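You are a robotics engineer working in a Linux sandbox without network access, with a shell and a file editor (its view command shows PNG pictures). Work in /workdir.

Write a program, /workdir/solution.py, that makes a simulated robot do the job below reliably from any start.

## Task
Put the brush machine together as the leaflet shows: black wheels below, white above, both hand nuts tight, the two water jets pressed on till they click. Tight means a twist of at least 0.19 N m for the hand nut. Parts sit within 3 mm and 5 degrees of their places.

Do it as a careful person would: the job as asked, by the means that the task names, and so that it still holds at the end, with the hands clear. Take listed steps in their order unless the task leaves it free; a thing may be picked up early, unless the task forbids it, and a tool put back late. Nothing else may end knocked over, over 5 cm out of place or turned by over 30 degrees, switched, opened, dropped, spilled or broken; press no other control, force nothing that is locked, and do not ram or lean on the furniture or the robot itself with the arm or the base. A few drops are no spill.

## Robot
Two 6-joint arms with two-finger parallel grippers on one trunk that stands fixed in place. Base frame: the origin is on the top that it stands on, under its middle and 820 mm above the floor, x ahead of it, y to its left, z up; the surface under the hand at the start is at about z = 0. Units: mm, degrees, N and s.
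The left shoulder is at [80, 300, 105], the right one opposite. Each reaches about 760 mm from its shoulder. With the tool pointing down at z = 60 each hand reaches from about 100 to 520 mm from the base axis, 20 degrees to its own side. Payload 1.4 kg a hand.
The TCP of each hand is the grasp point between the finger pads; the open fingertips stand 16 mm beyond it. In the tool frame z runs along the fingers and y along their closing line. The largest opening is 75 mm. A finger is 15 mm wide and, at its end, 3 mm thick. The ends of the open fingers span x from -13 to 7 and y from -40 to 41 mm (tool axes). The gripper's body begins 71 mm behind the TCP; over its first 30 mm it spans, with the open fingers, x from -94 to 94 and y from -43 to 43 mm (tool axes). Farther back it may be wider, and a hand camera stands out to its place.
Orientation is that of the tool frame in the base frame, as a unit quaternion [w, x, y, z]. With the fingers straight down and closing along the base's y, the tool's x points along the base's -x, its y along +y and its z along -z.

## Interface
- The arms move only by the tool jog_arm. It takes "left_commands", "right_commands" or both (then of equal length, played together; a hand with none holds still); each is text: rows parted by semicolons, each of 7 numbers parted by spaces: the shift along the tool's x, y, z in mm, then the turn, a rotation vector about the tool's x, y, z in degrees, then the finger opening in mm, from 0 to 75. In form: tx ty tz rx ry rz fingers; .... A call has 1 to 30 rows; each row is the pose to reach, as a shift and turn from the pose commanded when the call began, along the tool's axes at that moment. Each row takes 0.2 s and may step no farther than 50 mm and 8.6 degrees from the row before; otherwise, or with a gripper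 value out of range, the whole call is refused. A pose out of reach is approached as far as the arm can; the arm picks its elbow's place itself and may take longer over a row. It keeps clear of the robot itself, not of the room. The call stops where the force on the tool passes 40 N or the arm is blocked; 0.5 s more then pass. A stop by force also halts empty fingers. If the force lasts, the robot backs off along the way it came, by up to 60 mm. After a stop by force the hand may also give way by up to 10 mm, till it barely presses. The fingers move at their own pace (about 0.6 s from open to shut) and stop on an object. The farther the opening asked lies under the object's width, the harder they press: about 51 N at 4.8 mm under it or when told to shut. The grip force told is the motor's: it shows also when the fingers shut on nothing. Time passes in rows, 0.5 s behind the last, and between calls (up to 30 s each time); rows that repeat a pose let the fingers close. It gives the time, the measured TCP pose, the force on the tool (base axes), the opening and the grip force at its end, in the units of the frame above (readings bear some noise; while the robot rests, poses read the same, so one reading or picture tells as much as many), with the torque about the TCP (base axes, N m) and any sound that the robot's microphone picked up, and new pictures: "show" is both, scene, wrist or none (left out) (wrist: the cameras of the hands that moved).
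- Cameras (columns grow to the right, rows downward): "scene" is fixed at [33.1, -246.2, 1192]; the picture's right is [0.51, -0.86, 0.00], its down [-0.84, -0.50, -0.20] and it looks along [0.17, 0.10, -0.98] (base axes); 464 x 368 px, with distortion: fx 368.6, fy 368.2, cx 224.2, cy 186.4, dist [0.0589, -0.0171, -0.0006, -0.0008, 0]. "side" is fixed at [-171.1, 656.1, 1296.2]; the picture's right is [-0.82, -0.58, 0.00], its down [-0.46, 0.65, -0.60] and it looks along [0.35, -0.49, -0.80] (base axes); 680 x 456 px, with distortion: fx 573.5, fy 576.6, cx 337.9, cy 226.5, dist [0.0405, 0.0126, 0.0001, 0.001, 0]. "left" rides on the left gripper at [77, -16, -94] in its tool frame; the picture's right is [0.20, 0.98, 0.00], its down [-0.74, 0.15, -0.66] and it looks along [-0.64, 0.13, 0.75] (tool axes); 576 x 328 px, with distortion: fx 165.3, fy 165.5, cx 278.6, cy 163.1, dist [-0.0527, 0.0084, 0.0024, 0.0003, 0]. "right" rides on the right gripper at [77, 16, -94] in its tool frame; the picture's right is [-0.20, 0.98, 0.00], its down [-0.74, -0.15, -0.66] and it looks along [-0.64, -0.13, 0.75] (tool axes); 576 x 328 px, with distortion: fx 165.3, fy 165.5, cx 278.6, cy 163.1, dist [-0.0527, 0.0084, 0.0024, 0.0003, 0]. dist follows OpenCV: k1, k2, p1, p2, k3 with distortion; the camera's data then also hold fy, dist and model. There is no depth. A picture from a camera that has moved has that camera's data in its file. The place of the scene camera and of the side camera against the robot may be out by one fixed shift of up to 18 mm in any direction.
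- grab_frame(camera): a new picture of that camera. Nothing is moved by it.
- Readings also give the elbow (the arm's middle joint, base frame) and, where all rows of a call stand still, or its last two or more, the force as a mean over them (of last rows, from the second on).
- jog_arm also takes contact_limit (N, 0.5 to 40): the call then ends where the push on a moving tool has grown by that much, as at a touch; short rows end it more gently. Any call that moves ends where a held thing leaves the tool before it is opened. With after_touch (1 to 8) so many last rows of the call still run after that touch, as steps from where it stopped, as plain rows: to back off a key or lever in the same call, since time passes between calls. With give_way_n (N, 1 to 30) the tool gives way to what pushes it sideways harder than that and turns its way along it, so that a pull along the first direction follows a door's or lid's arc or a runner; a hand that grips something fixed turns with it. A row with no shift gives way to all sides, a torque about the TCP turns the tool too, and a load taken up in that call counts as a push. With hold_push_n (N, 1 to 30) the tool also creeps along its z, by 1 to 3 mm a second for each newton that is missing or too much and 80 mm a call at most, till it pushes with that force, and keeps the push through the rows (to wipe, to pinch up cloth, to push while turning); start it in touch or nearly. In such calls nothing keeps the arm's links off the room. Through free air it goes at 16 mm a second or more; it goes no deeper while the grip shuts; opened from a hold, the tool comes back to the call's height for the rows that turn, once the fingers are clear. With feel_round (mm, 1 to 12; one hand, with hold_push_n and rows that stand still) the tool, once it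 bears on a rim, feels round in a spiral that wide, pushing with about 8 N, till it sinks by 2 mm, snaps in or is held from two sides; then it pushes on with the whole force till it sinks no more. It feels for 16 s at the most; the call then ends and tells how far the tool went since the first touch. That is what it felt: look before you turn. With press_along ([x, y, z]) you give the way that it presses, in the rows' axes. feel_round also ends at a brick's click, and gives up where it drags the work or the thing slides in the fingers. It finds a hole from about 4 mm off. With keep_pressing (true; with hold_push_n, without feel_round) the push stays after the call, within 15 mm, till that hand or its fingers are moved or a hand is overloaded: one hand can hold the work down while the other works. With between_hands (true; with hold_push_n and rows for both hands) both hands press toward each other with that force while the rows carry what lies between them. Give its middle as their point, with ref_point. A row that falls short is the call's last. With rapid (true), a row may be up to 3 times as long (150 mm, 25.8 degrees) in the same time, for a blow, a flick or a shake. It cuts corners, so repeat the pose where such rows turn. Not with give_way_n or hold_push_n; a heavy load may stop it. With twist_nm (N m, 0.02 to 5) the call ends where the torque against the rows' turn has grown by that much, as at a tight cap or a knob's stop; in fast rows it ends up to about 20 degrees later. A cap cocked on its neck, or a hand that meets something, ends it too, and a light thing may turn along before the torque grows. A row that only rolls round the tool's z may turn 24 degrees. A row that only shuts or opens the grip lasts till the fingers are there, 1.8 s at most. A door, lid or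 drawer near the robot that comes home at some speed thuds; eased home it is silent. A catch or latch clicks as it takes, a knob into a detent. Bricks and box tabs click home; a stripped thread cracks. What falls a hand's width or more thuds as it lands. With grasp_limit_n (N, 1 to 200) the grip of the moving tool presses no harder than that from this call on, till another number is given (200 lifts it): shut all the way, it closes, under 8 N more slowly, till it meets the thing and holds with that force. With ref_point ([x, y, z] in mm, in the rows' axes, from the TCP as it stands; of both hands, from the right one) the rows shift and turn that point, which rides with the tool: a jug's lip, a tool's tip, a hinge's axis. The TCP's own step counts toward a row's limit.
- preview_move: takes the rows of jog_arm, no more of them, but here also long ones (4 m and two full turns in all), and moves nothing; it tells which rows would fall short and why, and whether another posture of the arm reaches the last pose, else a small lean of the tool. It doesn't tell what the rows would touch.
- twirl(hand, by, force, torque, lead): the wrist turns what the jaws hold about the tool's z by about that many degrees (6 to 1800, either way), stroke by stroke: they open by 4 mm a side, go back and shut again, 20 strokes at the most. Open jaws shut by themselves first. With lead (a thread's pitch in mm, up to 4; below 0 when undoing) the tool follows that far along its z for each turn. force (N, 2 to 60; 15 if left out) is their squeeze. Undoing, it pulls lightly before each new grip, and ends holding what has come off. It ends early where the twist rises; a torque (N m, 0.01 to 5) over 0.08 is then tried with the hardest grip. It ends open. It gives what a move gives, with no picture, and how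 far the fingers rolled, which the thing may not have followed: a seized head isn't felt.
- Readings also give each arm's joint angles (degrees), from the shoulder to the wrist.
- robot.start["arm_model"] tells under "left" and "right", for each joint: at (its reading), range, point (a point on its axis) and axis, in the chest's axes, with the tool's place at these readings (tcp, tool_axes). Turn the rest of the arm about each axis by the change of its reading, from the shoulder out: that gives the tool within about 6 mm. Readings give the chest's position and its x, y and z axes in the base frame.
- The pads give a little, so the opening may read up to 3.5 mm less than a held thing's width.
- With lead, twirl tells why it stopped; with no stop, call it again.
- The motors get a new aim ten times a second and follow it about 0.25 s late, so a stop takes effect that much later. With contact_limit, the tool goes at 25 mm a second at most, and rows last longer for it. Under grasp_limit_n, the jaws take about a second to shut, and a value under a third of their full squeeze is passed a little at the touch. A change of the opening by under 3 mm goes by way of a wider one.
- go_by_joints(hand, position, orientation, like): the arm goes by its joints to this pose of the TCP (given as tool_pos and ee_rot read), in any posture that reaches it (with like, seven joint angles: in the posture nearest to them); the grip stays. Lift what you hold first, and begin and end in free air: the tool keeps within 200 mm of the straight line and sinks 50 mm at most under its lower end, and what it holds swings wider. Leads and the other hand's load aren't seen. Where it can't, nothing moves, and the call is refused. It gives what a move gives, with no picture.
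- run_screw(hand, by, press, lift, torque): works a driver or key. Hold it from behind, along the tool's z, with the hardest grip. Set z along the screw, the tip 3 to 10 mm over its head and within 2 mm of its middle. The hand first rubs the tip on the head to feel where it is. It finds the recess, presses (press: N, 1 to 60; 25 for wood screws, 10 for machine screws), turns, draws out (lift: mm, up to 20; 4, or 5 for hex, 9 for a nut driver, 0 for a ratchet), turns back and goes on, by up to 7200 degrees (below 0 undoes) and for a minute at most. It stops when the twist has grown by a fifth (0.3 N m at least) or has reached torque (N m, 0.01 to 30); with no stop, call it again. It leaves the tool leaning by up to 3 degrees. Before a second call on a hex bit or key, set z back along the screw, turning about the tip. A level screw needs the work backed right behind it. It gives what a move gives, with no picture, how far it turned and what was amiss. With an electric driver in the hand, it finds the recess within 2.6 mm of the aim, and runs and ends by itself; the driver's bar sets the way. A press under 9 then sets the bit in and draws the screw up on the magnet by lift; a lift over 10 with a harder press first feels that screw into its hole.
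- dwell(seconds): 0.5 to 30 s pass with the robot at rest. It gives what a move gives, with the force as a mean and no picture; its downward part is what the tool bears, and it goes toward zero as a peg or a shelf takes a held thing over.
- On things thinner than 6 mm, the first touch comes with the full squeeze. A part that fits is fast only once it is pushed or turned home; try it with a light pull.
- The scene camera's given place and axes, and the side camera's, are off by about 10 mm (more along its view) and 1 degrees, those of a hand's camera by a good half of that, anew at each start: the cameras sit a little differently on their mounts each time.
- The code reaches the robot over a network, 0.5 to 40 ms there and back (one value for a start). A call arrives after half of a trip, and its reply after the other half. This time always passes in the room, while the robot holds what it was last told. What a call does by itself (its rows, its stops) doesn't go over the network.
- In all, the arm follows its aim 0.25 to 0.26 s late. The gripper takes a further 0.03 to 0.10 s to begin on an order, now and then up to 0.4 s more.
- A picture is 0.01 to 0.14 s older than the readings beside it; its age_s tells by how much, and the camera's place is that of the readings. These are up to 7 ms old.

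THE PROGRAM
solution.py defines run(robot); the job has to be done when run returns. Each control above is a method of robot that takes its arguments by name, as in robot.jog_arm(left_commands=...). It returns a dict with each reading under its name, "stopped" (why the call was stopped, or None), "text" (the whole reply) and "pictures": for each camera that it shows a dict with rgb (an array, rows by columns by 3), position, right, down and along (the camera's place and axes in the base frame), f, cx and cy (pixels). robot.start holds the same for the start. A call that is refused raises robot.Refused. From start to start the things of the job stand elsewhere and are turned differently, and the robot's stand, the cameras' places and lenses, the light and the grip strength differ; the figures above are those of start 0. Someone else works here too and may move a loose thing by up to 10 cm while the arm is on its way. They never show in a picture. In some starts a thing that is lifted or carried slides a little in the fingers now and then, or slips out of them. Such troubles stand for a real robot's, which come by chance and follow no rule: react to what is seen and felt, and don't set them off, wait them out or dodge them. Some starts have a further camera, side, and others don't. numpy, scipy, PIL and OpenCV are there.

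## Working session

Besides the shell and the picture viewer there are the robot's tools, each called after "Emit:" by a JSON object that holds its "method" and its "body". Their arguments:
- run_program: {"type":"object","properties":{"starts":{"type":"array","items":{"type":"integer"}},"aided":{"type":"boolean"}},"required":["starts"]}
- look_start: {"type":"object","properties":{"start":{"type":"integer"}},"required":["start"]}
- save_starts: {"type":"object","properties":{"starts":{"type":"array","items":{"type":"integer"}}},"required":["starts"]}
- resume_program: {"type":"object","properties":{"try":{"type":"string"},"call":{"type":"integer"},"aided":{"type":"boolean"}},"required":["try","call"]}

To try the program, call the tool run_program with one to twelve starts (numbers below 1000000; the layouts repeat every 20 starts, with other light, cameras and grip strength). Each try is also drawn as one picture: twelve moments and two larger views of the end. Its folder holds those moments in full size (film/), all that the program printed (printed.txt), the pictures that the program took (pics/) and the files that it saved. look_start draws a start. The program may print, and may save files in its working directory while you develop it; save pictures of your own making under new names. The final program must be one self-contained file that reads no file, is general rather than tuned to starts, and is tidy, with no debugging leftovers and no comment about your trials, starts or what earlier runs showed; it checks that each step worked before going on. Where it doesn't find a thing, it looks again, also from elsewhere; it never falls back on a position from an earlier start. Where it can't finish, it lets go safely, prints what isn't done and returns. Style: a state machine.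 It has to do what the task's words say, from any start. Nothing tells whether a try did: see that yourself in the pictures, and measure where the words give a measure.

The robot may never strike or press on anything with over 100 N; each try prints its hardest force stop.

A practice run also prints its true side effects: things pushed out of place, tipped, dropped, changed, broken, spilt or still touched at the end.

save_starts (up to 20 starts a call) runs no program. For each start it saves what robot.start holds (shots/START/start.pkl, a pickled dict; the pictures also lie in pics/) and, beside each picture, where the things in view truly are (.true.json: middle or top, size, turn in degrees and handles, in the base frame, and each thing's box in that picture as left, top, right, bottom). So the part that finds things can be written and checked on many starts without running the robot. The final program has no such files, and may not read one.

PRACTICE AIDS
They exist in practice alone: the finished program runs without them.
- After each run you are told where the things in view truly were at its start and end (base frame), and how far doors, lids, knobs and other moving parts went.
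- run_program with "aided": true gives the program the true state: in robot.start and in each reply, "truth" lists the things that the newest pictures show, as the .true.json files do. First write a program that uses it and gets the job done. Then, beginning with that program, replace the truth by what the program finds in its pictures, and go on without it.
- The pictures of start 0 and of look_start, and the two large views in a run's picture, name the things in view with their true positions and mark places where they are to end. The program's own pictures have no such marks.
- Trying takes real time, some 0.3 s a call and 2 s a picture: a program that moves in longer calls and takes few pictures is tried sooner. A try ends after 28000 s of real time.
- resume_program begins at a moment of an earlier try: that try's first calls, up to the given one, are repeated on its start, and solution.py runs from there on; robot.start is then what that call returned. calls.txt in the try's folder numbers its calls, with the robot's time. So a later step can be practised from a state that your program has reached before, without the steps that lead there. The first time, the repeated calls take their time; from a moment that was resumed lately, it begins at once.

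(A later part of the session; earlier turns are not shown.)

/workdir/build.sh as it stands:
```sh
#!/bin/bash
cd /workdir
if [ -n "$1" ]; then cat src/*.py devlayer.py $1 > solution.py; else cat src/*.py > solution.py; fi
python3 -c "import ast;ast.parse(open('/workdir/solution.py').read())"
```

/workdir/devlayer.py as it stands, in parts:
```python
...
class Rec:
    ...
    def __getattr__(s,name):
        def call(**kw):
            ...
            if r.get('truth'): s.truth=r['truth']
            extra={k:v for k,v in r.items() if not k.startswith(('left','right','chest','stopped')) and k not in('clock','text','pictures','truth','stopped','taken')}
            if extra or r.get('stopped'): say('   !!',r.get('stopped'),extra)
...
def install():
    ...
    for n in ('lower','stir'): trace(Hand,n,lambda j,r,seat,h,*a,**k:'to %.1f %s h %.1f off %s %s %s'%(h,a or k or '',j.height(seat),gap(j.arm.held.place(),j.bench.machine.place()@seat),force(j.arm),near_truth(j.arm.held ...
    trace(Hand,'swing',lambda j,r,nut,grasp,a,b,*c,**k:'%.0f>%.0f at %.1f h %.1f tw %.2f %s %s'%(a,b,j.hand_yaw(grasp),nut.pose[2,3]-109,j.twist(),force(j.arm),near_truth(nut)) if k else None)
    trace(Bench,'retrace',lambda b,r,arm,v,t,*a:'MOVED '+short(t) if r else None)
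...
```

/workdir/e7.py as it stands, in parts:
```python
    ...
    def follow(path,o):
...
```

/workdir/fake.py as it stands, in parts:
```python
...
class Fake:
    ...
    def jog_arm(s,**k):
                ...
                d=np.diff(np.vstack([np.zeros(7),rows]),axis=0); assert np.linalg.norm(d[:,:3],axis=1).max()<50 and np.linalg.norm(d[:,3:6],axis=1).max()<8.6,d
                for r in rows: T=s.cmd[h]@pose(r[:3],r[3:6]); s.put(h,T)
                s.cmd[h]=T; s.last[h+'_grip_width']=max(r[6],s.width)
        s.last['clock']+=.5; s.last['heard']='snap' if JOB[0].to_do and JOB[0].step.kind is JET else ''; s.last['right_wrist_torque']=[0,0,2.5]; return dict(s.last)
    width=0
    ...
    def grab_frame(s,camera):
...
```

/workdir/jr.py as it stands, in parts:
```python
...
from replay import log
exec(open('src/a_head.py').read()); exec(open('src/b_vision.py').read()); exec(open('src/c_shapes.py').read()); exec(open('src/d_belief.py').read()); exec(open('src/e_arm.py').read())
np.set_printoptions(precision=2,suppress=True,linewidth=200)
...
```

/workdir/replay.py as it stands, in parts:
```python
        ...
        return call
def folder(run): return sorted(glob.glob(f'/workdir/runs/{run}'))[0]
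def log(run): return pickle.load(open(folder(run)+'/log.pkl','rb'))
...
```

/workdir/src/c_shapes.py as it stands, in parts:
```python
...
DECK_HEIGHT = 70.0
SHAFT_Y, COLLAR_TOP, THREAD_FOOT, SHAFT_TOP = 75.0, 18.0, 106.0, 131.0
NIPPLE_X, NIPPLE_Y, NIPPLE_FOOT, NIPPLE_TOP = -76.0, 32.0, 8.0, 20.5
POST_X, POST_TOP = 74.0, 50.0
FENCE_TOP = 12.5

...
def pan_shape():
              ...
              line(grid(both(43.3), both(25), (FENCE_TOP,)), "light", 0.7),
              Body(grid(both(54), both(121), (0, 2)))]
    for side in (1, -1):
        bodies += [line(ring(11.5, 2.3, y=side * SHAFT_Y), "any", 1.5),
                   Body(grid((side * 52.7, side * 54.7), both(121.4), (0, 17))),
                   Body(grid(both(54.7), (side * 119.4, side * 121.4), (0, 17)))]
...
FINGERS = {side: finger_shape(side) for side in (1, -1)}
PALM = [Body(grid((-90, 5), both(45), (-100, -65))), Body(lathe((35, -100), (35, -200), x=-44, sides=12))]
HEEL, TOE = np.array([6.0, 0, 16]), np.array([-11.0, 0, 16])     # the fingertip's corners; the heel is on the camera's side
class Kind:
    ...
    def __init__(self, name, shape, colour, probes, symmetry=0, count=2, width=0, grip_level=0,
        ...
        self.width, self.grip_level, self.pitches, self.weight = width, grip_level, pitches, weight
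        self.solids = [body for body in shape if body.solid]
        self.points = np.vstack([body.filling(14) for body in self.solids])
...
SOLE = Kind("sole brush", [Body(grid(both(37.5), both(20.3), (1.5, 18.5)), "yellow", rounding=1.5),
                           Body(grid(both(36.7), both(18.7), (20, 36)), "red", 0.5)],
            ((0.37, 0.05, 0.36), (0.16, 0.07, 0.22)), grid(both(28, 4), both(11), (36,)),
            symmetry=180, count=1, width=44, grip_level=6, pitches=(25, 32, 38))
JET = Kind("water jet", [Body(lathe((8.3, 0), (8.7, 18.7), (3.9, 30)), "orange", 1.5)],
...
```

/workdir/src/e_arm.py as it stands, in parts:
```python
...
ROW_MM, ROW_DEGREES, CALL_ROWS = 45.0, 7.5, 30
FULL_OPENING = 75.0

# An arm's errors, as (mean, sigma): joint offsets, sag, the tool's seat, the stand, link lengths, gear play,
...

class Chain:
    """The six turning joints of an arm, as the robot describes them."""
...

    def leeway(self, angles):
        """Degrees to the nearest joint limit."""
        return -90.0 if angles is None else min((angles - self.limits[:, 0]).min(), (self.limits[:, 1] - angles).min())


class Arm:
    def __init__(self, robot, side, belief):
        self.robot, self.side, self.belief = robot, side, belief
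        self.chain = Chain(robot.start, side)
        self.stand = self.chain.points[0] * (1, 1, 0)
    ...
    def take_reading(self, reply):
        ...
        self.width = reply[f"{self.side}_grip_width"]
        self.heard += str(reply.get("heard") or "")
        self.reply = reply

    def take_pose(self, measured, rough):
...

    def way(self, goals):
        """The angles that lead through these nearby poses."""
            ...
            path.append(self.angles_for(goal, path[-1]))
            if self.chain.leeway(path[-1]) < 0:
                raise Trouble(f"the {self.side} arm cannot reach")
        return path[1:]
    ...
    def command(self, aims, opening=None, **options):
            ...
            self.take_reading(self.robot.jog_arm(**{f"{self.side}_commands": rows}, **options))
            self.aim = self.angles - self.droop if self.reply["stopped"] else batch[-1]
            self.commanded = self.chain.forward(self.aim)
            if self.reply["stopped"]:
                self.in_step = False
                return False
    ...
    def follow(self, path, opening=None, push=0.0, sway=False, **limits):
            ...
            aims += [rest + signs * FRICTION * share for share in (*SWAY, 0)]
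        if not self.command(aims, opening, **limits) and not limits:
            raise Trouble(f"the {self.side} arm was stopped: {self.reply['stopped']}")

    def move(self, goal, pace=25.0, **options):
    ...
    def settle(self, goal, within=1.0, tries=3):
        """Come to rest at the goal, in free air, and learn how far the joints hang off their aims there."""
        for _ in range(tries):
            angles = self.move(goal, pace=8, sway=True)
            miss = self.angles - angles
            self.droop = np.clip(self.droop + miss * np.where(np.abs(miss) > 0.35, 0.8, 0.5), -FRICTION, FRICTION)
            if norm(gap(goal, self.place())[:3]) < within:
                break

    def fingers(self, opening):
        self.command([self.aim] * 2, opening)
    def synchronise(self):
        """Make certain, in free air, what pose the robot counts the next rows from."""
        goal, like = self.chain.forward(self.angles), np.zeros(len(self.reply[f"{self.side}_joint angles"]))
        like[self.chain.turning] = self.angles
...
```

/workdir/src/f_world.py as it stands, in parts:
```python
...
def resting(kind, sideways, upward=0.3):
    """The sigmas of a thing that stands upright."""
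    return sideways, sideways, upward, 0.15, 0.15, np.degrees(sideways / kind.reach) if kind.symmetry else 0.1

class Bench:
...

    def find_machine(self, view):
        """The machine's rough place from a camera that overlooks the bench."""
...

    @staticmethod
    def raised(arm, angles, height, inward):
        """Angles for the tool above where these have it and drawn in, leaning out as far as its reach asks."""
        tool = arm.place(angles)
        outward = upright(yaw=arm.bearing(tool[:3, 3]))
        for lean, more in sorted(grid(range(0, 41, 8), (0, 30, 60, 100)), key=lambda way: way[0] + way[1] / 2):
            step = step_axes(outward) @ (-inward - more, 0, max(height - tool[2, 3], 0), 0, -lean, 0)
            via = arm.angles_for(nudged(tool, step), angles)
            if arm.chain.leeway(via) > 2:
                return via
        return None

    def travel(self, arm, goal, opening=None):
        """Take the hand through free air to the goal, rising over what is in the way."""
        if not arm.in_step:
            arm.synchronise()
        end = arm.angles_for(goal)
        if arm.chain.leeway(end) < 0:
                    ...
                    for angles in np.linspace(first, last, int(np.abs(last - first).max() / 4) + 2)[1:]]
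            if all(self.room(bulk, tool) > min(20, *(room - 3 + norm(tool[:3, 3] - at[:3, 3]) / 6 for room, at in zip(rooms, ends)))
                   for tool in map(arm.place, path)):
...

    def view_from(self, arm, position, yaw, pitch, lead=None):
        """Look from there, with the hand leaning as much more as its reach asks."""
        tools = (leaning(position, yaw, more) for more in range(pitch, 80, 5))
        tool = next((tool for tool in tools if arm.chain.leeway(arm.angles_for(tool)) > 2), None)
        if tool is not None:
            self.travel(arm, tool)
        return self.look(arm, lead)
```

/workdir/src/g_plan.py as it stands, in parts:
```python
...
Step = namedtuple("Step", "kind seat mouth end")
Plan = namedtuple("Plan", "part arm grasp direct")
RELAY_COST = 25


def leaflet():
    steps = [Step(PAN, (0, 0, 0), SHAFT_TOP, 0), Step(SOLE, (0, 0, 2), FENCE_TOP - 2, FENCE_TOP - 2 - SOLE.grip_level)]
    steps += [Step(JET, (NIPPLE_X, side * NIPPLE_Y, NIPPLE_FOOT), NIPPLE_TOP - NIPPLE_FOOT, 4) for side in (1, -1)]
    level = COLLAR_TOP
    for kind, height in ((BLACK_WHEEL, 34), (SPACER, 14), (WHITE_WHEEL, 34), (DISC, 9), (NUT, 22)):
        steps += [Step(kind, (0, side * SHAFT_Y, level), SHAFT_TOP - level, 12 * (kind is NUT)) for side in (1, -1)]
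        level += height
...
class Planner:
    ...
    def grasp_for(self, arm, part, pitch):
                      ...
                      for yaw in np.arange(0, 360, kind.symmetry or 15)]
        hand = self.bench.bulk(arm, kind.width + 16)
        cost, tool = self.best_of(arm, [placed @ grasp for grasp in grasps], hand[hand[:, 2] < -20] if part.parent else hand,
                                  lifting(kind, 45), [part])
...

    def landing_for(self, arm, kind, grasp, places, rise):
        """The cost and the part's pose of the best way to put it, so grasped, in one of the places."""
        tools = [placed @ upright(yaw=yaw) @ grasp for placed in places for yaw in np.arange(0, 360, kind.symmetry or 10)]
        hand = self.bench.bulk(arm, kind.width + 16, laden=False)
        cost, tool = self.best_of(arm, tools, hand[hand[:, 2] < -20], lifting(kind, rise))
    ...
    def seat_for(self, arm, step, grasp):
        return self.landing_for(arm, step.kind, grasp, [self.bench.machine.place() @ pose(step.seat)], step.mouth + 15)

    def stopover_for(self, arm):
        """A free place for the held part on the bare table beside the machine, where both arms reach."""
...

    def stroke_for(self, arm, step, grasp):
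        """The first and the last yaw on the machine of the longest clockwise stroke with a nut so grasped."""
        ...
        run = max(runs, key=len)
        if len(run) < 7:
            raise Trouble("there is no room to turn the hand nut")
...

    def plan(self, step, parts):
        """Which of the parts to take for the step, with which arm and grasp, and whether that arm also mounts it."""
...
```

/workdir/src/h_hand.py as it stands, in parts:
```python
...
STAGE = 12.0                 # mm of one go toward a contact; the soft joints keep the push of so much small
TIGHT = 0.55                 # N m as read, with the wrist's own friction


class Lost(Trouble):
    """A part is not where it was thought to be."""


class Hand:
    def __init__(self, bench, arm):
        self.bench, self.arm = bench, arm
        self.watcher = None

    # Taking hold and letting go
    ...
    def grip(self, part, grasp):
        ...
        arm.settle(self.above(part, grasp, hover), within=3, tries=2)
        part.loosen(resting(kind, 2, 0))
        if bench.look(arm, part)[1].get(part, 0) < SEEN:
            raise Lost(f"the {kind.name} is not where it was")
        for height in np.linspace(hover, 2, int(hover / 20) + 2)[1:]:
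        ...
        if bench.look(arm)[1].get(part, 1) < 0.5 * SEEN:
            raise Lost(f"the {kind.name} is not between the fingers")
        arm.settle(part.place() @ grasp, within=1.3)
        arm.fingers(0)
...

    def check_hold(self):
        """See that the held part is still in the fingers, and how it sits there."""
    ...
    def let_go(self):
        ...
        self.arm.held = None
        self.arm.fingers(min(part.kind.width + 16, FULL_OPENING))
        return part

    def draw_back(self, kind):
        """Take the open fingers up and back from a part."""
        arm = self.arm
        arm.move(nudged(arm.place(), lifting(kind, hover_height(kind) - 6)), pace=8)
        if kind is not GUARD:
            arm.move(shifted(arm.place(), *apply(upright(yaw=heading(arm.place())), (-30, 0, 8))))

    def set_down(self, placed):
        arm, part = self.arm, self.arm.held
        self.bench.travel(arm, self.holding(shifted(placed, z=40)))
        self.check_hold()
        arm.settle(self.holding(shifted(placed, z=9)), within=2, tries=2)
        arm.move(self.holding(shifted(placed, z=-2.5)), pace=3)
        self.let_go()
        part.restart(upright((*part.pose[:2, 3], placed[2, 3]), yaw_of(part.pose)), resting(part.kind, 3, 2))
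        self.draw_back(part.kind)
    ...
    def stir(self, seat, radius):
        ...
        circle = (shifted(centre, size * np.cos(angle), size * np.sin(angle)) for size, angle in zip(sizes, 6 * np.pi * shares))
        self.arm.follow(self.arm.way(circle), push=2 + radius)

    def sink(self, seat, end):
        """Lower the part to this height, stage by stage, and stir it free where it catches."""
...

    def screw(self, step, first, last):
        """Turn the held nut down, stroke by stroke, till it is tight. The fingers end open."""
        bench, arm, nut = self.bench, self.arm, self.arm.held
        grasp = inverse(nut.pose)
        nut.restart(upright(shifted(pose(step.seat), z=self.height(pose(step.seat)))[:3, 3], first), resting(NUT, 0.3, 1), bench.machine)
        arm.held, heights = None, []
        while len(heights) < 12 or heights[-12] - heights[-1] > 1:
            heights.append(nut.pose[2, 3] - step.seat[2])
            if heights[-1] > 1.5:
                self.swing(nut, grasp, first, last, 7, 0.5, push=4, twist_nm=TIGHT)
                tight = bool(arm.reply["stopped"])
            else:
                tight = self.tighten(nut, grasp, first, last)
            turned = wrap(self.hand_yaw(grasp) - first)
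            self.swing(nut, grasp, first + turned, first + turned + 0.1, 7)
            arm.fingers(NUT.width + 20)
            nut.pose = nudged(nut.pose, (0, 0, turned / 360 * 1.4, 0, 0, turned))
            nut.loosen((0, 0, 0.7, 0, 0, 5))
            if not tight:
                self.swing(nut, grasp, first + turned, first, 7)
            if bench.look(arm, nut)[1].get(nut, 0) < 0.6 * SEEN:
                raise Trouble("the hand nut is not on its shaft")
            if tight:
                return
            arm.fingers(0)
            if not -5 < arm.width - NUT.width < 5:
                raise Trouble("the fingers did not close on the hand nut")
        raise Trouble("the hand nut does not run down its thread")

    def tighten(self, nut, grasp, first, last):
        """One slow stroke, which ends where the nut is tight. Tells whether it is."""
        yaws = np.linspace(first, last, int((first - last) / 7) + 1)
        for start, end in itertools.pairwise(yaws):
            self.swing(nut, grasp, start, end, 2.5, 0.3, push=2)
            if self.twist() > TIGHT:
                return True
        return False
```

```bash
cd /workdir && cp -r src old/src_008 && cat > ed.py <<'E'
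def sub(path,old,new,count=1):
    path='/workdir/'+path; s=open(path).read(); assert old in s,(path,old[:60]); open(path,'w').write(s.replace(old,new,count))
def between(path,a,b,new):
    path='/workdir/'+path; s=open(path).read(); i=s.index(a); j=s.index(b,i) if b else len(s); open(path,'w').write(s[:i]+new+s[j:])
V,C,B,A,W,P,H,J='src/b_vision.py','src/c_shapes.py','src/d_belief.py','src/e_arm.py','src/f_world.py','src/g_plan.py','src/h_hand.py','src/i_job.py'
E
python3 - <<'E'
from ed import *
# shapes
sub(C,"SHAFT_TOP = 75.0, 18.0,","SHAFT_TOP = 75.0, 20.0,")
sub(C,"FENCE_TOP = 12.5","PAN_FLOOR, FENCE_TOP = 2.5, 12.5")
sub(C,"""Body(grid(both(54), both(121), (0, 2)))]""","""Body(grid(both(54), both(121), (0, PAN_FLOOR - 0.5)))]""")
sub(C,"""line(ring(11.5, 2.3, y=side * SHAFT_Y), "any", 1.5),
""","""line(ring(11.5, PAN_FLOOR, y=side * SHAFT_Y), "any", 1.5),
                   Body(grid((side * 41, side * 42.8), both(24.5), (0, FENCE_TOP - 0.5))),
                   Body(grid(both(42.8), (side * 23, side * 24.5), (0, FENCE_TOP - 0.5))),
""")
sub(C,"both(18.7), (20, 36)), \"red\", 0.5)","both(18.7), (10, 36)), \"red\", 0.5)")
sub(C,"width=44, grip_level=6,","width=44, grip_level=9,")
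sub(C,"""        self.solids = [body""","""        self.opening = np.clip(width + 16, 34, FULL_OPENING)
        self.solids = [body""")
sub(C,"PALM = [","FULL_OPENING = 75.0\nPALM = [")
sub(A,"FULL_OPENING = 75.0\n","CAMERA_SPOT, CAMERA_ROOM = (77, 0, -94), 82.0             # the robot keeps its camera so far from its upper arm\n")
# arm
between(A,"    def leeway(self, angles):","\n\nclass Arm:",'''    def leeway(self, angles):
        """Degrees to the nearest joint limit, or to where the hand's camera would meet the upper arm."""
        if angles is None:
            return -90.0
        tool, points, _ = self.frames(angles)
        camera, upper = apply(tool, CAMERA_SPOT) - points[1], points[2] - points[1]
        apart = norm(camera - upper * np.clip(camera @ upper / (upper @ upper), 0, 1))
        return min((angles - self.limits[:, 0]).min(), (self.limits[:, 1] - angles).min(), (apart - CAMERA_ROOM) / 3)
''')
sub(A,"""            if self.chain.leeway(path[-1]) < 0:
""","""            if self.chain.leeway(path[-1]) < min(-1, self.chain.leeway(self.angles)):
""")
sub(A,"""        self.heard += str(reply.get("heard") or "")
""","""        self.heard += str(reply.get("heard") or "")
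        self.stopped = reply.get("stopped") or next((key for key in reply if "out of reach" in key), None)
""")
sub(A,"""            self.aim = self.angles - self.droop if self.reply["stopped"] else batch[-1]
            self.commanded = self.chain.forward(self.aim)
            if self.reply["stopped"]:
""","""            self.aim = self.angles if self.stopped else batch[-1]
            self.commanded = self.chain.forward(self.aim)
            if self.stopped:
""")
sub(A,"""        if not self.command(aims, opening, **limits) and not limits:
            raise Trouble(f"the {self.side} arm was stopped: {self.reply['stopped']}")
""","""        if not self.command(aims, opening, **limits) and not (limits and "twist" in self.stopped):
            raise Trouble(f"the {self.side} arm was stopped: {self.stopped}")
""")
sub(A,"""            miss = self.angles - angles
            self.droop = np.clip(self.droop + miss * np.where(np.abs(miss) > 0.35, 0.8, 0.5), -FRICTION, FRICTION)
""","""            miss = self.angles - angles
            if np.abs(miss).max() > 1.5:
                self.in_step = False
            else:
                self.droop = np.clip(self.droop + miss * np.where(np.abs(miss) > 0.35, 0.8, 0.5), -FRICTION, FRICTION)
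""")
sub(A,"""        for _ in range(tries):
            angles = self.move""","""        for _ in range(tries):
            self.synchronise()
            angles = self.move""")
sub(A,"""        \"\"\"Make certain, in free air, what pose the robot counts the next rows from.\"\"\"
""","""        \"\"\"Make certain, in free air and if there is any doubt, what pose the robot counts the next rows from.\"\"\"
        if self.in_step:
            return
""")
# world
sub(W,"""    \"\"\"The sigmas of a thing that stands upright.\"\"\"
    return sideways, sideways, upward, 0.15, 0.15, np.degrees(sideways / kind.reach) if kind.symmetry else 0.1""",
"""    \"\"\"The sigmas of a thing that stands upright. The guard has some play in its clips.\"\"\"
    turn = np.degrees(sideways / kind.reach) if kind.symmetry else 0.1
    return sideways, sideways, upward, 0.15, 1.5 if kind is GUARD else 0.15, turn""")
sub(W,"""        if not arm.in_step:
            arm.synchronise()
""","""        arm.synchronise()
""")
sub(W,"""            if all(self.room(""","""            if min(map(arm.chain.leeway, path)) < min(0, arm.chain.leeway(arm.angles)):
                continue
            if all(self.room(""")
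E
python3 - <<'E'
from replay import log
L=log('008_start3')['log']
for n,(nm,k,e) in enumerate(L,1):
    if e.get('stopped'): print(n,e['stopped'][:200],e['right_wrist_torque'], k.get('twist_nm'))
E
```

```text
220 stopped in row 3 (right hand): the force on the tool passed its limit at 40 N (the readings are from after the stop); the commanded pose is now the measured one [-0.15, 0.12, -0.07] None
391 stopped in row 15 (right hand): the torque grew by the amount asked; the commanded pose is now the measured one [0.08, 0.14, -0.25] 1.0
```

```bash
cd /workdir && python3 - <<'E'
from ed import *
sub(A,'"twist" in self.stopped','"torque" in self.stopped')
# plan
between(P,"def leaflet():","    steps += [Step(JET","""def leaflet():
    steps = [Step(PAN, (0, 0, 0), SHAFT_TOP, 0), Step(SOLE, (0, 0, PAN_FLOOR), FENCE_TOP - PAN_FLOOR, 1.5)]
""")
sub(P,"12 * (kind is NUT)","10 * (kind is NUT)")
sub(P,"Plan = namedtuple(\"Plan\", \"part arm grasp direct\")","Plan = namedtuple(\"Plan\", \"part arm grasp direct\")")
sub(P,"self.bench.bulk(arm, kind.width + 16)","self.bench.bulk(arm, kind.opening)")
sub(P,"self.bench.bulk(arm, kind.width + 16, laden=False)","self.bench.bulk(arm, kind.opening, laden=False)")
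sub(P,"""    def landing_for(self, arm, kind, grasp, places, rise):
        \"\"\"The cost and the part's pose of the best way to put it, so grasped, in one of the places.\"\"\"
        tools = [placed @ upright(yaw=yaw) @ grasp for placed in places for yaw""","""    def landing_for(self, arm, kind, grasp, placed, rise):
        \"\"\"The cost and the part's pose of the best way to put it, so grasped, in this place.\"\"\"
        tools = [placed @ upright(yaw=yaw) @ grasp for yaw""")
sub(P,"[self.bench.machine.place() @ pose(step.seat)]","self.bench.machine.place() @ pose(step.seat)")
between(P,"    def stopover_for(","    def stroke_for(",'''    def stopover_for(self, arm, part, grasp):
        """A free place for the part, so grasped, on the bare table beside the machine, where both arms reach; or None."""
        bench, points = self.bench, part.kind.points
        spots = [upright((*apply(bench.machine.place(), (x, y, 0))[:2], TABLE), 90) for x, y in STOPOVERS]
        spots = [spot for spot in spots if bench.clearance(apply(spot, points), [part]) > 15]
        spots.sort(key=lambda spot: -bench.clearance(apply(spot, 1.5 * points), [part]))
        landings = (self.landing_for(arm, part.kind, grasp, spot, 40)[1] for spot in spots)
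        return next((placed for placed in landings if placed is not None), None)

''')
sub(P,"RELAY_COST = 25\n","RELAY_COST = 25\nSTOPOVERS = [(x, 222) for x in (-130, -90, -50, 10, 70)]     # in the machine's axes\n")
between(P,"    def plan(self",None,'''    def plan(self, step, parts, relays):
        """Which of the parts to take for the step, with which arm and grasp, and whether that arm also mounts it.

        Else the part is first stood at a stopover, which is done less readily the more often it has been.
        """
        left, right = self.bench.left, self.bench.right
        plans, relay_cost = [], RELAY_COST * (1 + 2 * relays)
        for part, arm, (rank, pitch) in itertools.product(parts, (right, left), enumerate(step.kind.pitches)):
            cost, grasp = self.grasp_for(arm, part, pitch)
            if grasp is not None and (arm is right or step.kind not in (NUT, GUARD)):
                cost += rank + 5 * (arm is left) + (0 if part.parent else self.seat_for(arm, step, grasp)[0])
                plans.append((cost, Plan(part, arm, grasp, True)))
        if min((cost for cost, _ in plans), default=np.inf) > relay_cost and step.kind is not GUARD:
            for part, arm, (rank, pitch) in itertools.product(parts, (left, right), enumerate((14, 22, 30, 6))):
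                cost, grasp = self.grasp_for(arm, part, pitch)
                if grasp is not None and not part.parent and self.stopover_for(arm, part, grasp) is not None:
                    plans.append((relay_cost + cost + rank, Plan(part, arm, grasp, False)))
        cost, plan = min(plans, key=lambda option: option[0], default=(np.inf, None))
        if cost == np.inf:
            raise Lost(parts[0], "cannot be taken from where it seems to be")
        return plan
''')
sub(A,'''class Chain:''','''class Lost(Trouble):
    """A thing is not where it was thought to be."""

    def __init__(self, thing, words):
        super().__init__(f"the {thing.kind.name} {words}")
        self.thing = thing


class Chain:''')
# hand
between(H,"class Lost(","class Hand:","")
sub(H,"kind.width + 16)\n        arm.settle","kind.opening)\n        arm.settle")
sub(H,"part.loosen(resting(kind, 2, 0))","part.loosen(resting(kind, 2, 0), part.pose)")
sub(H,'Lost(f"the {kind.name} is not where it was")','Lost(part, "is not where it was")')
sub(H,'Lost(f"the {kind.name} is not between the fingers")','Lost(part, "is not between the fingers")')
sub(H,"arm.settle(part.place() @ grasp, within=1.3)","arm.settle(self.above(part, grasp, 0), within=1.3)")
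between(H,"    @staticmethod\n    def above","    def check_hold",'''    @staticmethod
    def above(part, grasp, height):
        """The tool's pose this far over the grasp, level even if the part is not."""
        tool = upright(yaw=yaw_of(part.place())) @ grasp
        tool[:3, 3] = apply(part.place(), grasp[:3, 3])
        return nudged(tool, lifting(part.kind, height))

    def raised(self, placed, height):
        """The tool's pose that has the held part this far over that one."""
        return self.holding(nudged(placed, lifting(self.arm.held.kind, height)))

    def lift(self):
        part = self.arm.held
        self.arm.move(self.raised(part.place(), 45 if part.kind is GUARD else 30), pace=8)

''')
sub(H,"self.arm.fingers(min(part.kind.width + 16, FULL_OPENING))","self.arm.fingers(part.kind.opening)")
sub(H,"self.holding(shifted(placed, z=40))","self.raised(placed, 45)")
sub(H,"self.holding(shifted(placed, z=9))","self.raised(placed, 30 if part.kind is GUARD else 9)")
sub(H,"self.holding(shifted(placed, z=-2.5))","self.raised(placed, -2.5)")
sub(H,"""        self.let_go()
        part.restart(upright((*part.pose""","""        self.let_go()
        part.restart(upright((*part.pose""")
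sub(H,"""        self.arm.follow(self.arm.way(circle), push=2 + radius)
""","""        self.arm.follow(self.arm.way(circle), push=2 + radius)
        self.lower(seat, self.height(seat))
""")
between(H,"    def screw(self",None,'''    def screw(self, step, first, last):
        """Turn the held nut down, stroke by stroke, till it is tight. The fingers end open."""
        bench, arm, nut = self.bench, self.arm, self.arm.held
        grasp, heights = inverse(nut.pose), []
        yaw = self.hand_yaw(grasp)
        nut.restart(upright(np.add(step.seat, (0, 0, self.height(pose(step.seat)))), yaw), resting(NUT, 0.3, 1), bench.machine)
        arm.held = None
        while len(heights) < 16 or heights[-16] - heights[-1] > 1:
            heights.append(nut.pose[2, 3] - step.seat[2])
            self.swing(nut, grasp, yaw, min(last, yaw - 1), 7 if heights[-1] > 2 else 3.5, 0.5, push=4, twist_nm=0.7 * TIGHT)
            tight = bool(arm.stopped) and self.tighten(nut, grasp)
            turned = wrap(self.hand_yaw(grasp) - yaw)
            yaw += turned
            self.swing(nut, grasp, yaw, yaw - 0.1, 7)
            arm.fingers(NUT.opening + 4)
            nut.pose = nudged(nut.pose, (0, 0, turned / 360 * THREAD_PITCH, 0, 0, turned))
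            nut.loosen((0, 0, 0.5, 0, 0, 5))
            if tight:
                return
            arm.synchronise()
            back = NUT.symmetry * ((first + 8 - yaw) // NUT.symmetry)
            self.swing(nut, grasp, yaw, yaw + back + 0.1, 7)
            yaw += back
            bench.look(arm, nut)
            arm.fingers(0)
            if not -5 < arm.width - NUT.width < 5:
                raise Lost(nut, "is not on its shaft")
        raise Trouble("the hand nut does not run down its thread")

    def tighten(self, nut, grasp):
        """Turn on in small steps, reading the twist at rest. Tells whether the nut stands the full twist."""
        yaws = self.hand_yaw(grasp) - np.arange(0, 16, 1.5)
        for start, end in itertools.pairwise(yaws):
            self.swing(nut, grasp, start, end, 2, push=1)
            if self.twist() > TIGHT:
                return True
        return False
''')
sub(C,"NIPPLE_X, NIPPLE_Y,","THREAD_PITCH = 1.5\nNIPPLE_X, NIPPLE_Y,")
E
cat > src/i_job.py <<'E'
# ---------------------------------------------------------------------------
# The job, as a state machine. Each state is a method that gives the next state.
# ---------------------------------------------------------------------------

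TROUBLES_PER_STEP = 9

# Where the hands look at the machine from: the place in its axes, the yaw and the pitch.
MACHINE_VIEWS = {"right": (((-95, 0, 170), 10, 22), ((-115, 0, 80), 10, 25), ((-105, 95, 120), 35, 25), ((-40, -140, 170), 30, 28)),
                 "left": (((-45, 235, 70), -50, 25), ((-110, 185, 60), -40, 25))}


class State(Enum):
    PREPARE = auto()      # unfold the arms and find where their cameras sit
    LOCATE = auto()       # find the machine base
    SURVEY = auto()       # find the parts
    CHOOSE = auto()       # take up the leaflet's next step and plan it
    SEARCH = auto()       # look for a part that is missing
    PICK = auto()
    SET_DOWN = auto()     # stand the part on the table, for the other arm or a fresh grip
    BRING = auto()
    LOWER = auto()
    PRESS = auto()
    SCREW = auto()
    RELEASE = auto()
    VERIFY = auto()       # see where on its guide the part has ended
    RECOVER = auto()      # get the hand free after a trouble
    INSPECT = auto()      # look over the finished machine
    FINISH = auto()
    DONE = auto()


class Job:
    def __init__(self, robot):
        self.robot, self.bench = robot, Bench(robot)
        self.planner = Planner(self.bench)
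        self.hands = {arm: Hand(self.bench, arm) for arm in (self.bench.right, self.bench.left)}
        self.to_do, self.mounted = leaflet(), {}
        self.plan = self.home = self.seat = self.stroke = self.last_seen = None
        self.located, self.fastened, self.troubles, self.relays = False, False, 0, 0

    @property
    def step(self):
        return self.to_do[0]

    @property
    def hand(self):
        return self.hands[self.plan.arm]

    def run(self):
        state = State.PREPARE
        while state is not State.DONE:
            try:
                state = getattr(self, state.name.lower())()
            except (Trouble, self.robot.Refused) as trouble:
                state = self.after(state, trouble)

    def after(self, state, trouble):
        """The state that follows a trouble."""
        print(f"{state.name.lower()}: {trouble}")
        self.troubles += 1
        if isinstance(trouble, Lost):
            self.forget(trouble.thing)
        for arm in self.hands:
            arm.in_step = False
        if state in (State.PREPARE, State.LOCATE, State.SURVEY, State.INSPECT):
            return state if self.troubles < TROUBLES_PER_STEP else State.FINISH
        return State.RECOVER if self.troubles < TROUBLES_PER_STEP + 3 else State.FINISH

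    def forget(self, thing):
        if thing is self.bench.machine:
            self.located = False
        else:
            self.last_seen = thing.place()[:3, 3]
            self.bench.things.remove(thing)

    def view_machine(self, arm, offset, yaw, pitch):
        """Look at the machine from there, or from as much higher as the parts on it ask. Gives what Bench.look does."""
        bench, frame = self.bench, self.bench.machine.place()
        bench.park(bench.other(arm))
        return bench.view_from(arm, apply(frame, offset), yaw_of(frame) + yaw, pitch, bench.machine)

    # Getting ready

    def prepare(self):
        for arm in self.hands:
            arm.move(nudged(arm.place(), (0, 0, 25, 0, -8, 0)))
            arm.move(arm.rest_pose)
            arm.synchronise()
            arm.move(leaning((480, arm.rest_pose[1, 3], 330), 0, 65 + 2 * self.troubles))
            self.bench.calibrate_camera(arm)
            arm.move(arm.rest_pose)
        return State.LOCATE

    def locate(self):
        bench = self.bench
        for arm in self.hands:
            bench.park(arm)
        overlooking = [name for name in ("scene", "side") if name in self.robot.start["pictures"]]
        camera = overlooking[self.troubles % len(overlooking)]
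        if not bench.find_machine(View(self.robot.grab_frame(camera=camera)["pictures"][camera])):
            raise Trouble("the machine base is not in sight")
        for arm in self.hands:
            shares = [self.view_machine(arm, *view)[1].get(bench.machine, 0) for view in MACHINE_VIEWS[arm.side]]
            if np.mean(shares) < SEEN:
                raise Trouble(f"the {arm.side} camera does not show the machine base")
        self.located = True
        return State.SURVEY

    def survey(self):
        bench = self.bench
        views = {bench.left: ((280, 300, 0), (400, 300, 0)), bench.right: ((290, -450, -10), (360, -470, 25), (370, -440, -45))}
        for arm, places in views.items():
            bench.park(bench.other(arm))
            for x, y, yaw in places:
                view, _ = bench.view_from(arm, (x, y, 150), yaw, 12)
                for kind in PARTS:
                    while len(bench.of_kind(kind)) < kind.count and bench.find(arm, view, kind, (x + 50, y), 260):
                        pass
                bench.look(arm, view=view)
        return State.CHOOSE

    # One step

    def choose(self):
        self.plan = None
        if self.troubles >= TROUBLES_PER_STEP:
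            return State.FINISH
        if not self.located:
            return State.LOCATE
        if not self.to_do:
            return State.INSPECT
        parts = [part for part in self.bench.of_kind(self.step.kind) if part not in self.mounted.values()]
        if len(parts) < sum(step.kind is self.step.kind for step in self.to_do):
            return State.SEARCH
        self.plan = self.planner.plan(self.step, [part for part in parts if part.parent] or parts, self.relays)
        return State.PICK

    def search(self):
        """Look on the part's guide if it had got there, then where it was last seen, then ever farther from there."""
        bench, step = self.bench, self.step
        for view in MACHINE_VIEWS["right"][:3] if self.seat is not None else ():
            part = bench.find_on_guide(bench.right, self.view_machine(bench.right, *view)[0], step)
            if part:
                self.plan = Plan(part, bench.right, None, True)
                return State.VERIFY
        spots = grid((240, 340, 440), span(480, 120))
        centre = np.array([340.0, 0]) if self.last_seen is None else self.last_seen[:2]
        for number, spot in enumerate([centre, centre, *sorted(spots, key=lambda spot: norm(spot - centre))]):
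            arm = bench.left if spot[1] > 50 else bench.right
            bench.park(bench.other(arm))
            yaw = arm.bearing(spot) + 35 * (number == 1) * np.sign(arm.stand[1] - spot[1])
            view, _ = bench.view_from(arm, apply(upright((*spot, 140), yaw), (-45, 0, 0)), yaw, 12)
            if bench.find(arm, view, step.kind, spot, 200, (BOARD, TABLE)):
                bench.look(arm, view=view)
                return State.CHOOSE
        self.troubles += TROUBLES_PER_STEP // 2
        raise Trouble(f"the {step.kind.name} is nowhere to be seen")

    def pick(self):
        part, arm, grasp, direct = self.plan
        on_guide = part.parent is not None
        self.bench.park(self.bench.other(arm))
        self.seat = pose(self.step.seat) if on_guide else None
        self.fastened, arm.heard = False, ""
        self.hand.grip(part, grasp)
        if on_guide:
            self.choose_seat(yaw_of(inverse(self.bench.machine.place()) @ part.place()))
            return State.LOWER
        self.home = part.place()
        self.hand.lift()
        return State.BRING if direct else State.SET_DOWN

    def set_down(self):
        part, arm = self.plan.part, self.plan.arm
        placed = None if part.kind is GUARD else self.planner.stopover_for(arm, part, inverse(part.pose))
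        self.seat = None
        self.relays += 1
        self.troubles += self.relays > 2
        self.hand.set_down(self.home if placed is None else placed)
        return State.CHOOSE

    def choose_seat(self, yaw=None):
        arm, step = self.plan.arm, self.step
        grasp = inverse(arm.held.pose)
        if step.kind is NUT:
            self.stroke = self.planner.stroke_for(arm, step, grasp)
            yaw = self.stroke[0] if yaw is None else yaw
        elif yaw is None:
            placed = self.planner.seat_for(arm, step, grasp)[1]
            if placed is None:
                raise Trouble(f"the {step.kind.name} cannot be brought to its place")
            yaw = yaw_of(inverse(self.bench.machine.place()) @ placed)
        self.seat = upright(step.seat, yaw)

    def bring(self):
        bench, hand, step = self.bench, self.hand, self.step
        self.choose_seat()
        bench.travel(hand.arm, hand.over(self.seat, step.mouth + 15))
        if step.kind is GUARD:
            hand.watcher = bench.other(hand.arm)
            bench.view_from(hand.watcher, apply(bench.machine.place(), (-45, 190, 110)), -40, 40, bench.machine)
        if hand.check_hold().get(bench.machine, 1) < 0.5 * SEEN:
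            raise Lost(bench.machine, "is not where it was")
        hand.line_up(self.seat, step.mouth + 5)
        return State.LOWER

    def lower(self):
        self.hand.sink(self.seat, self.step.end)
        self.hand.check_hold()
        self.hand.sink(self.seat, self.step.end)
        return {JET: State.PRESS, NUT: State.SCREW}.get(self.step.kind, State.RELEASE)

    def press(self):
        self.hand.press(self.seat)
        self.fastened = True
        return State.RELEASE

    def screw(self):
        self.hand.screw(self.step, *self.stroke)
        self.fastened = True
        self.hand.draw_back(NUT)
        return State.VERIFY

    def release(self):
        part = self.hand.let_go()
        turned = yaw_of(inverse(self.bench.machine.place()) @ part.pose)
        part.restart(upright(self.step.seat, turned), resting(part.kind, 0.5, 0.5), self.bench.machine)
        self.hand.draw_back(part.kind)
        return State.VERIFY

    def verify(self):
        bench, step, part = self.bench, self.step, self.plan.part
        part.loosen((0.5, 0.5, 1.5, 0.7, 0.7, 1))
        share = bench.look(self.hand.watcher or self.plan.arm)[1].get(part, 0)
        self.hand.watcher = None
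        if share < 0.7 * SEEN:
            raise Lost(part, "is not on its seat")
        miss = part.pose[:3, 3] - step.seat
        if norm(miss[:2]) > 4 or abs(miss[2]) > 5 or tilt_of(part.pose) > 5 or (part.kind in (JET, NUT) and not self.fastened):
            raise Trouble(f"the {part.kind.name} does not sit right")
        self.mounted[self.to_do.pop(0)] = part
        self.seat = self.last_seen = None
        self.troubles = self.relays = 0
        return State.CHOOSE

    def recover(self):
        if not self.plan:
            return State.CHOOSE
        hand, part = self.hand, self.plan.part
        hand.watcher = None
        if hand.gripping():
            near = self.seat is not None and norm(gap(hand.over(self.seat, 0), hand.arm.place())[:2]) < 30
            if near and not hand.withdraw(self.seat, self.step.mouth + 15):
                return State.RELEASE
            again = self.troubles % 2 or part.kind is GUARD
            return State.BRING if again and self.plan.direct and self.located and self.troubles < TROUBLES_PER_STEP else State.SET_DOWN
        if hand.arm.held:
            self.forget(hand.let_go())
        hand.arm.fingers(part.kind.opening)
        self.plan = None
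        hand.draw_back(part.kind)
        return State.CHOOSE

    # The end

    def inspect(self):
        """Look over the machine. A part that is in sight, but found in none of the pictures, is named as not done."""
        supports = [self.view_machine(self.bench.right, *view)[1] for view in MACHINE_VIEWS["right"][:3]]
        for step, part in self.mounted.items():
            if max((shares[part] for shares in supports if part in shares), default=1) < 0.5 * SEEN:
                self.to_do.append(step)
        return State.FINISH

    def finish(self):
        for arm in self.hands:
            try:
                self.bench.park(arm)
            except (Trouble, self.robot.Refused) as trouble:
                print(f"finish: {trouble}")
        print("Not done: " + ", ".join(step.kind.name for step in self.to_do) if self.to_do else "The brush machine is together.")
        return State.DONE


def run(robot):
    Job(robot).run()
E
python3 - <<'E'
from ed import *
between(W,"    def view_from(",None,'''    def view_from(self, arm, position, yaw, pitch, lead=None):
        """Look from there, with the hand as much higher as the things ask and leaning as much more as its reach does."""
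        bulk = self.bulk(arm)
        tools = (leaning(np.add(position, (0, 0, rise)), yaw, more) for rise in range(0, 160, 20) for more in range(pitch, 65, 5))
        tool = next((tool for tool in tools if self.room(bulk, tool) > 15 and arm.chain.leeway(arm.angles_for(tool)) > 2), None)
        if tool is not None:
            self.travel(arm, tool)
        return self.look(arm, lead)
''')
sub(W,"    def find_machine(",'''    def find_on_guide(self, arm, view, step):
        """Look for the step's part on the machine, anywhere between its seat and the mouth of its guide."""
        frame = self.machine.place()
        spots = apply(frame, step.seat + grid(span(2, 2), span(2, 2), np.arange(0, step.mouth + 3, 2)))
        placed = self.sighting(arm, view, step.kind, spots)
        if placed is None:
            return None
        part = self.add(step.kind, placed, [1] * 6)
        part.restart(inverse(frame) @ placed, resting(step.kind, 1, 1.5), self.machine)
        return part

    def find_machine(''')
sub(J,'''        """Look at the machine from there, or from as much higher as the parts on it ask. Gives what Bench.look does."""
''','')
sub('devlayer.py',"nut.pose[2,3]-109","nut.pose[2,3]-111")
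sub('devlayer.py',"if not k.startswith(('left','right','chest','stopped'))","if 'reach' in k or not k.startswith(('left','right','chest','stopped'))")
sub('fake.py',"s.last['right_wrist_torque']=[0,0,2.5]; return","s.last['right_wrist_torque']=[0,0,2.5]; s.last['stopped']='torque' if 'twist_nm' in k else None; return")
E
./build.sh full.py && time python3 fake.py 3 && grep -E "plan|TROUBLE|cpu" tmp/trace.txt | cut -c1-130
```

```text
407 723 screw: the right arm cannot reach
408 724 recover: the right arm cannot reach
423 746 screw: the right arm cannot reach
424 747 recover: the right arm cannot reach
442 771 verify: the hand nut does not sit right
463 796 verify: the hand nut does not sit right
481 820 screw: the right arm cannot reach
482 821 recover: the right arm cannot reach
497 843 screw: the right arm cannot reach
498 844 recover: the right arm cannot reach
500 851 Not done: hand nut, hand nut, splash guard
35 62   plan splpan left direct False at [430. 329.  12.] head 4 pitch 14 q [-4. 23. 99. 45. 90. -0.]
53 97   plan splpan right direct True at [224.8  56.4   0. ] head 90 pitch 32 q [ 61.  14. 116.  21.  74. -25.]
87 164   plan solbru right direct True at [ 424. -361.   12.] head 0 pitch 25 q [-10.  12. 112.  31.  86.  -9.]
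110 203   plan watjet right direct True at [242. 191.  12.] head 64 pitch 28 q [70. 43. 68. 40. 92.  6.]
132 238   plan watjet right direct True at [238. 245.  12.] head 79 pitch 34 q [71. 50. 58. 38. 84. -6.]
154 273   plan blawhe right direct True at [321. 266.  12.] head 64 pitch 44 q [65. 53. 53. 30. 90.  1.]
183 321   plan blawhe left direct False at [313. 386.  12.] head 19 pitch 14 q [-18.  -0. 121.  45.  90.   0.]
201 357   plan blawhe right direct True at [224.5  56.2   0. ] head 65 pitch 38 q [ 65.   6. 123.  12.  89.   0.]
232 415   plan sparin left direct True at [229. 380.  12.] head -41 pitch 44 q [-53. -15. 144.  56.  47. -96.]
259 464   plan sparin right direct True at [234. 310.  12.] head 79 pitch 44 q [73. 57. 49. 29. 85. -4.]
287 514   plan whiwhe right direct True at [ 429. -449.   12.] head -15 pitch 32 q [-23.  12. 112.  25.  86.  -7.]
313 558   plan whiwhe right direct True at [ 429. -554.   12.] head -30 pitch 32 q [-35.  22.  99.  28.  88.  -4.]
339 603   plan cladis right direct True at [ 331. -456.   12.] head -15 pitch 32 q [-33.  -4. 134.  19.  81. -15.]
362 642   plan cladis right direct True at [ 331. -376.   12.] head 0 pitch 32 q [-19. -11. 140.  21.  80. -16.]
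385 680   plan hannut right direct True at [ 267. -476.   12.] head -30 pitch 36 q [-43. -18. 146.  17.  83. -11.]
407 723 TROUBLE screw: the right arm cannot reach
408 724 TROUBLE recover: the right arm cannot reach
408 724   plan hannut right direct True at [354.  -91.  201.5] head 38 pitch 36 q [34. -1. 88. 57. 87. -3.]
423 746 TROUBLE screw: the right arm cannot reach
424 747 TROUBLE recover: the right arm cannot reach
424 747   plan hannut right direct True at [354.  -91.  201.3] head 38 pitch 36 q [34. -1. 88. 57. 87. -3.]
442 771 TROUBLE verify: the hand nut does not sit right
445 775   plan hannut right direct True at [354.  -91.  201.3] head 35 pitch 36 q [35. -1. 88. 57. 89. -0.]
463 796 TROUBLE verify: the hand nut does not sit right
466 800   plan hannut right direct True at [354.  -91.  201.3] head 33 pitch 36 q [35. -1. 88. 57. 91.  3.]
481 820 TROUBLE screw: the right arm cannot reach
482 821 TROUBLE recover: the right arm cannot reach
482 821   plan hannut right direct True at [354.  -91.  201.1] head 38 pitch 36 q [34. -1. 88. 57. 87. -3.]
497 843 TROUBLE screw: the right arm cannot reach
498 844 TROUBLE recover: the right arm cannot reach
500 851 TROUBLE Not done: hand nut, hand nut, splash guard
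500 851 cpu 59
real	0m48.184s
user	0m59.825s
sys	0m0.144s
```

```bash
cd /workdir && python3 - <<'E'
from ed import *
sub(H,"        yaw = self.hand_yaw(grasp)\n","        yaw = first + wrap(self.hand_yaw(grasp) - first)\n")
sub(H,"tight = bool(arm.stopped) and self.tighten(nut, grasp)","tight = arm.stopped and wrap(self.hand_yaw(grasp) - last) > 12 and self.tighten(nut, grasp)")
sub(P,"if len(run) < 7:","if len(run) < 16:")
between(H,"    def draw_back(","    def set_down(",'''    def draw_back(self, kind):
        """Take the open fingers up and back from a part."""
        arm = self.arm
        arm.move(arm.eased(nudged(arm.place(), lifting(kind, hover_height(kind) - 6))), pace=8)
        if kind is not GUARD:
            arm.move(arm.eased(shifted(arm.place(), *apply(upright(yaw=heading(arm.place())), (-30, 0, 8)))))

''')
sub(A,"    def way(self, goals):",'''    def eased(self, tool):
        """A nearby pose as it is, or leaning about the TCP as little as the arm's reach asks."""
        leans = sorted(grid(span(12, 3), span(12, 3)), key=norm)
        tools = (nudged(tool, (0, 0, 0, *lean, 0)) for lean in leans)
        return next((leant for leant in tools if self.chain.leeway(self.angles_for(leant, self.angles)) > 0), tool)

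    def way(self, goals):''')
sub('fake.py',"s.last['stopped']='torque' if 'twist_nm' in k else None; return","s.last['stopped']='torque' if 'twist_nm' in k and len(rows)>25 else None; return")
sub('fake.py',"                for r in rows: T=","                if 'twist_nm' in k and len(rows)>25: rows=rows[:26]; rows[8:]=rows[8]\n                for r in rows: T=")
E
./build.sh full.py && time python3 fake.py 5 && grep -E "plan|TROUBLE|cpu|stroke" tmp/trace.txt | cut -c1-130 | tail -9
```

```text
Still running in the background as job /tmp/bash_jobs.1000/6f2811de77ae (pid 4477).
```

```bash
cd /workdir; cat /tmp/bash_jobs.1000/6f2811de77ae/stdout | tail -5; ls /tmp/bash_jobs.1000/6f2811de77ae; kill -- -$(cat /tmp/bash_jobs.1000/6f2811de77ae/pid) 2>/dev/null; sleep 1; ps aux | grep fake | head -3; sed -n '/def screw/,$p' src/h_hand.py; grep -n "twist_nm" fake.py
```

```text
LIMIT [ 37.9 120.   74.8 -46.3  94.3   6.8]
LIMIT [ 38.7 119.6  74.7 -45.8  96.6  10.2]
LIMIT [ 36.4 120.4  74.8 -47.2  89.6   0.2]
LIMIT [ 37.1 120.3  74.8 -46.8  91.9   3.5]
LIMIT [ 37.9 120.1  74.7 -46.2  94.3   6.8]pid
stderr
stdout
waiter
agent     4616  0.0  0.0   4320  2644 ?        S    20:56   0:00 grep fake
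    def screw(self, step, first, last):
        """Turn the held nut down, stroke by stroke, till it is tight. The fingers end open."""
        bench, arm, nut = self.bench, self.arm, self.arm.held
        grasp, heights = inverse(nut.pose), []
        yaw = first + wrap(self.hand_yaw(grasp) - first)
        nut.restart(upright(np.add(step.seat, (0, 0, self.height(pose(step.seat)))), yaw), resting(NUT, 0.3, 1), bench.machine)
        arm.held = None
        while len(heights) < 16 or heights[-16] - heights[-1] > 1:
            heights.append(nut.pose[2, 3] - step.seat[2])
            self.swing(nut, grasp, yaw, min(last, yaw - 1), 7 if heights[-1] > 2 else 3.5, 0.5, push=4, twist_nm=0.7 * TIGHT)
            tight = arm.stopped and wrap(self.hand_yaw(grasp) - last) > 12 and self.tighten(nut, grasp)
            turned = wrap(self.hand_yaw(grasp) - yaw)
            yaw += turned
            self.swing(nut, grasp, yaw, yaw - 0.1, 7)
            arm.fingers(NUT.opening + 4)
            nut.pose = nudged(nut.pose, (0, 0, turned / 360 * THREAD_PITCH, 0, 0, turned))
            nut.loosen((0, 0, 0.5, 0, 0, 5))
            if tight:
                return
            arm.synchronise()
            back = NUT.symmetry * ((first + 8 - yaw) // NUT.symmetry)
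            self.swing(nut, grasp, yaw, yaw + back + 0.1, 7)
            yaw += back
            bench.look(arm, nut)
            arm.fingers(0)
            if not -5 < arm.width - NUT.width < 5:
                raise Lost(nut, "is not on its shaft")
        raise Trouble("the hand nut does not run down its thread")

    def tighten(self, nut, grasp):
        """Turn on in small steps, reading the twist at rest. Tells whether the nut stands the full twist."""
        yaws = self.hand_yaw(grasp) - np.arange(0, 16, 1.5)
        for start, end in itertools.pairwise(yaws):
            self.swing(nut, grasp, start, end, 2, push=1)
            if self.twist() > TIGHT:
                return True
        return False
24:                if 'twist_nm' in k and len(rows)>25: rows=rows[:26]; rows[8:]=rows[8]
27:        s.last['clock']+=.5; s.last['heard']='snap' if JOB[0].to_do and JOB[0].step.kind is JET else ''; s.last['right_wrist_torque']=[0,0,2.5]; s.last['stopped']='torque' if 'twist_nm' in k and len(rows)>25 else None; return dict(s.last)
```

```bash
cd /workdir && python3 - <<'E'
from ed import *
sub(H,"        while len(heights) < 16 or heights[-16] - heights[-1] > 1:\n","        while len(heights) < 16 or max(heights[-16], 0) - max(heights[-1], -2) > 1 and len(heights) < MOST_STROKES:\n")
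sub(H,"TIGHT = 0.55 ","MOST_STROKES = 60\nTIGHT = 0.55 ")
sub(H,"max(heights[-16], 0) - max(heights[-1], -2) > 1 and len(heights) < MOST_STROKES","len(heights) < MOST_STROKES and heights[-16] - 1 > heights[-1] > -4")
sub('fake.py',"if 'twist_nm' in k and len(rows)>25: rows=rows[:26]; rows[8:]=rows[8]","hit='twist_nm' in k and JOB[0].plan.part.pose[2,3]<111.3\n                if hit: rows=rows[:5]")
sub('fake.py',"'torque' if 'twist_nm' in k and len(rows)>25 else None","'torque' if hit else None")
E
grep -n "while len" src/h_hand.py; ./build.sh full.py && time timeout 300 python3 fake.py 5 | tail -5 && grep -E "plan|TROUBLE|cpu|stroke|swing" tmp/trace.txt | cut -c1-110 | tail -62 | awk 'NR<8 || NR>54 || /plan|stroke/'
```

```text
183:        while len(heights) < 16 or len(heights) < MOST_STROKES and heights[-16] - 1 > heights[-1] > -4:
867 1417 The brush machine is together.
477 814   swing -20>-80 at -79.7 h 4.8 tw 2.50 F[ 0.7 -0.5  0. ] w34.0 T[ 267. -476.   23.] y-90.0 t0
483 823   swing -20>-80 at -79.7 h 4.6 tw 2.50 F[ 0.7 -0.5  0. ] w34.0 T[ 267. -476.   23.] y-90.0 t0
489 831   swing -20>-80 at -79.7 h 4.3 tw 2.50 F[ 0.7 -0.5  0. ] w34.0 T[ 267. -476.   23.] y-90.0 t0
495 840   swing -20>-80 at -79.7 h 4.1 tw 2.50 F[ 0.7 -0.5  0. ] w34.0 T[ 267. -476.   23.] y-90.0 t0
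501 848   swing -20>-80 at -79.7 h 3.8 tw 2.50 F[ 0.7 -0.5  0. ] w34.0 T[ 267. -476.   23.] y-90.0 t0
507 857   swing -20>-80 at -79.7 h 3.6 tw 2.50 F[ 0.7 -0.5  0. ] w34.0 T[ 267. -476.   23.] y-90.0 t0
513 865   swing -20>-80 at -79.7 h 3.3 tw 2.50 F[ 0.7 -0.5  0. ] w34.0 T[ 267. -476.   23.] y-90.0 t0
597 991   plan hannut right direct True at [ 267. -556.   12.] head -30 pitch 36 q [-55.  -3. 134.  16.  76. -
609 1014   stroke_for [   5. -105.]
803 1303   swing -45>-105 at -104.7 h 0.8 tw 2.50 F[ 0.7 -0.5  0. ] w34.0 T[ 267. -476.   23.] y-90.0 t0
809 1313   swing -45>-105 at -104.7 h 0.6 tw 2.50 F[ 0.7 -0.5  0. ] w34.0 T[ 267. -476.   23.] y-90.0 t0
815 1323   swing -45>-105 at -104.7 h 0.3 tw 2.50 F[ 0.7 -0.5  0. ] w34.0 T[ 267. -476.   23.] y-90.0 t0
821 1330   swing -45>-105 at -61.3 h 0.1 tw 2.50 F[ 0.7 -0.5  0. ] w34.0 T[ 267. -476.   23.] y-90.0 t0
822 1331   swing -61>-63 at -63.2 h 0.1 tw 2.50 F[ 0.7 -0.5  0. ] w34.0 T[ 267. -476.   23.] y-90.0 t0
827 1336   plan splgua right direct True at [ 519. -466.   12.] head 90 pitch 37 q [ -14.   46.   53.   70.  1
867 1417 TROUBLE The brush machine is together.
867 1417 cpu 71
real	0m55.135s
user	1m11.513s
sys	0m0.210s
```

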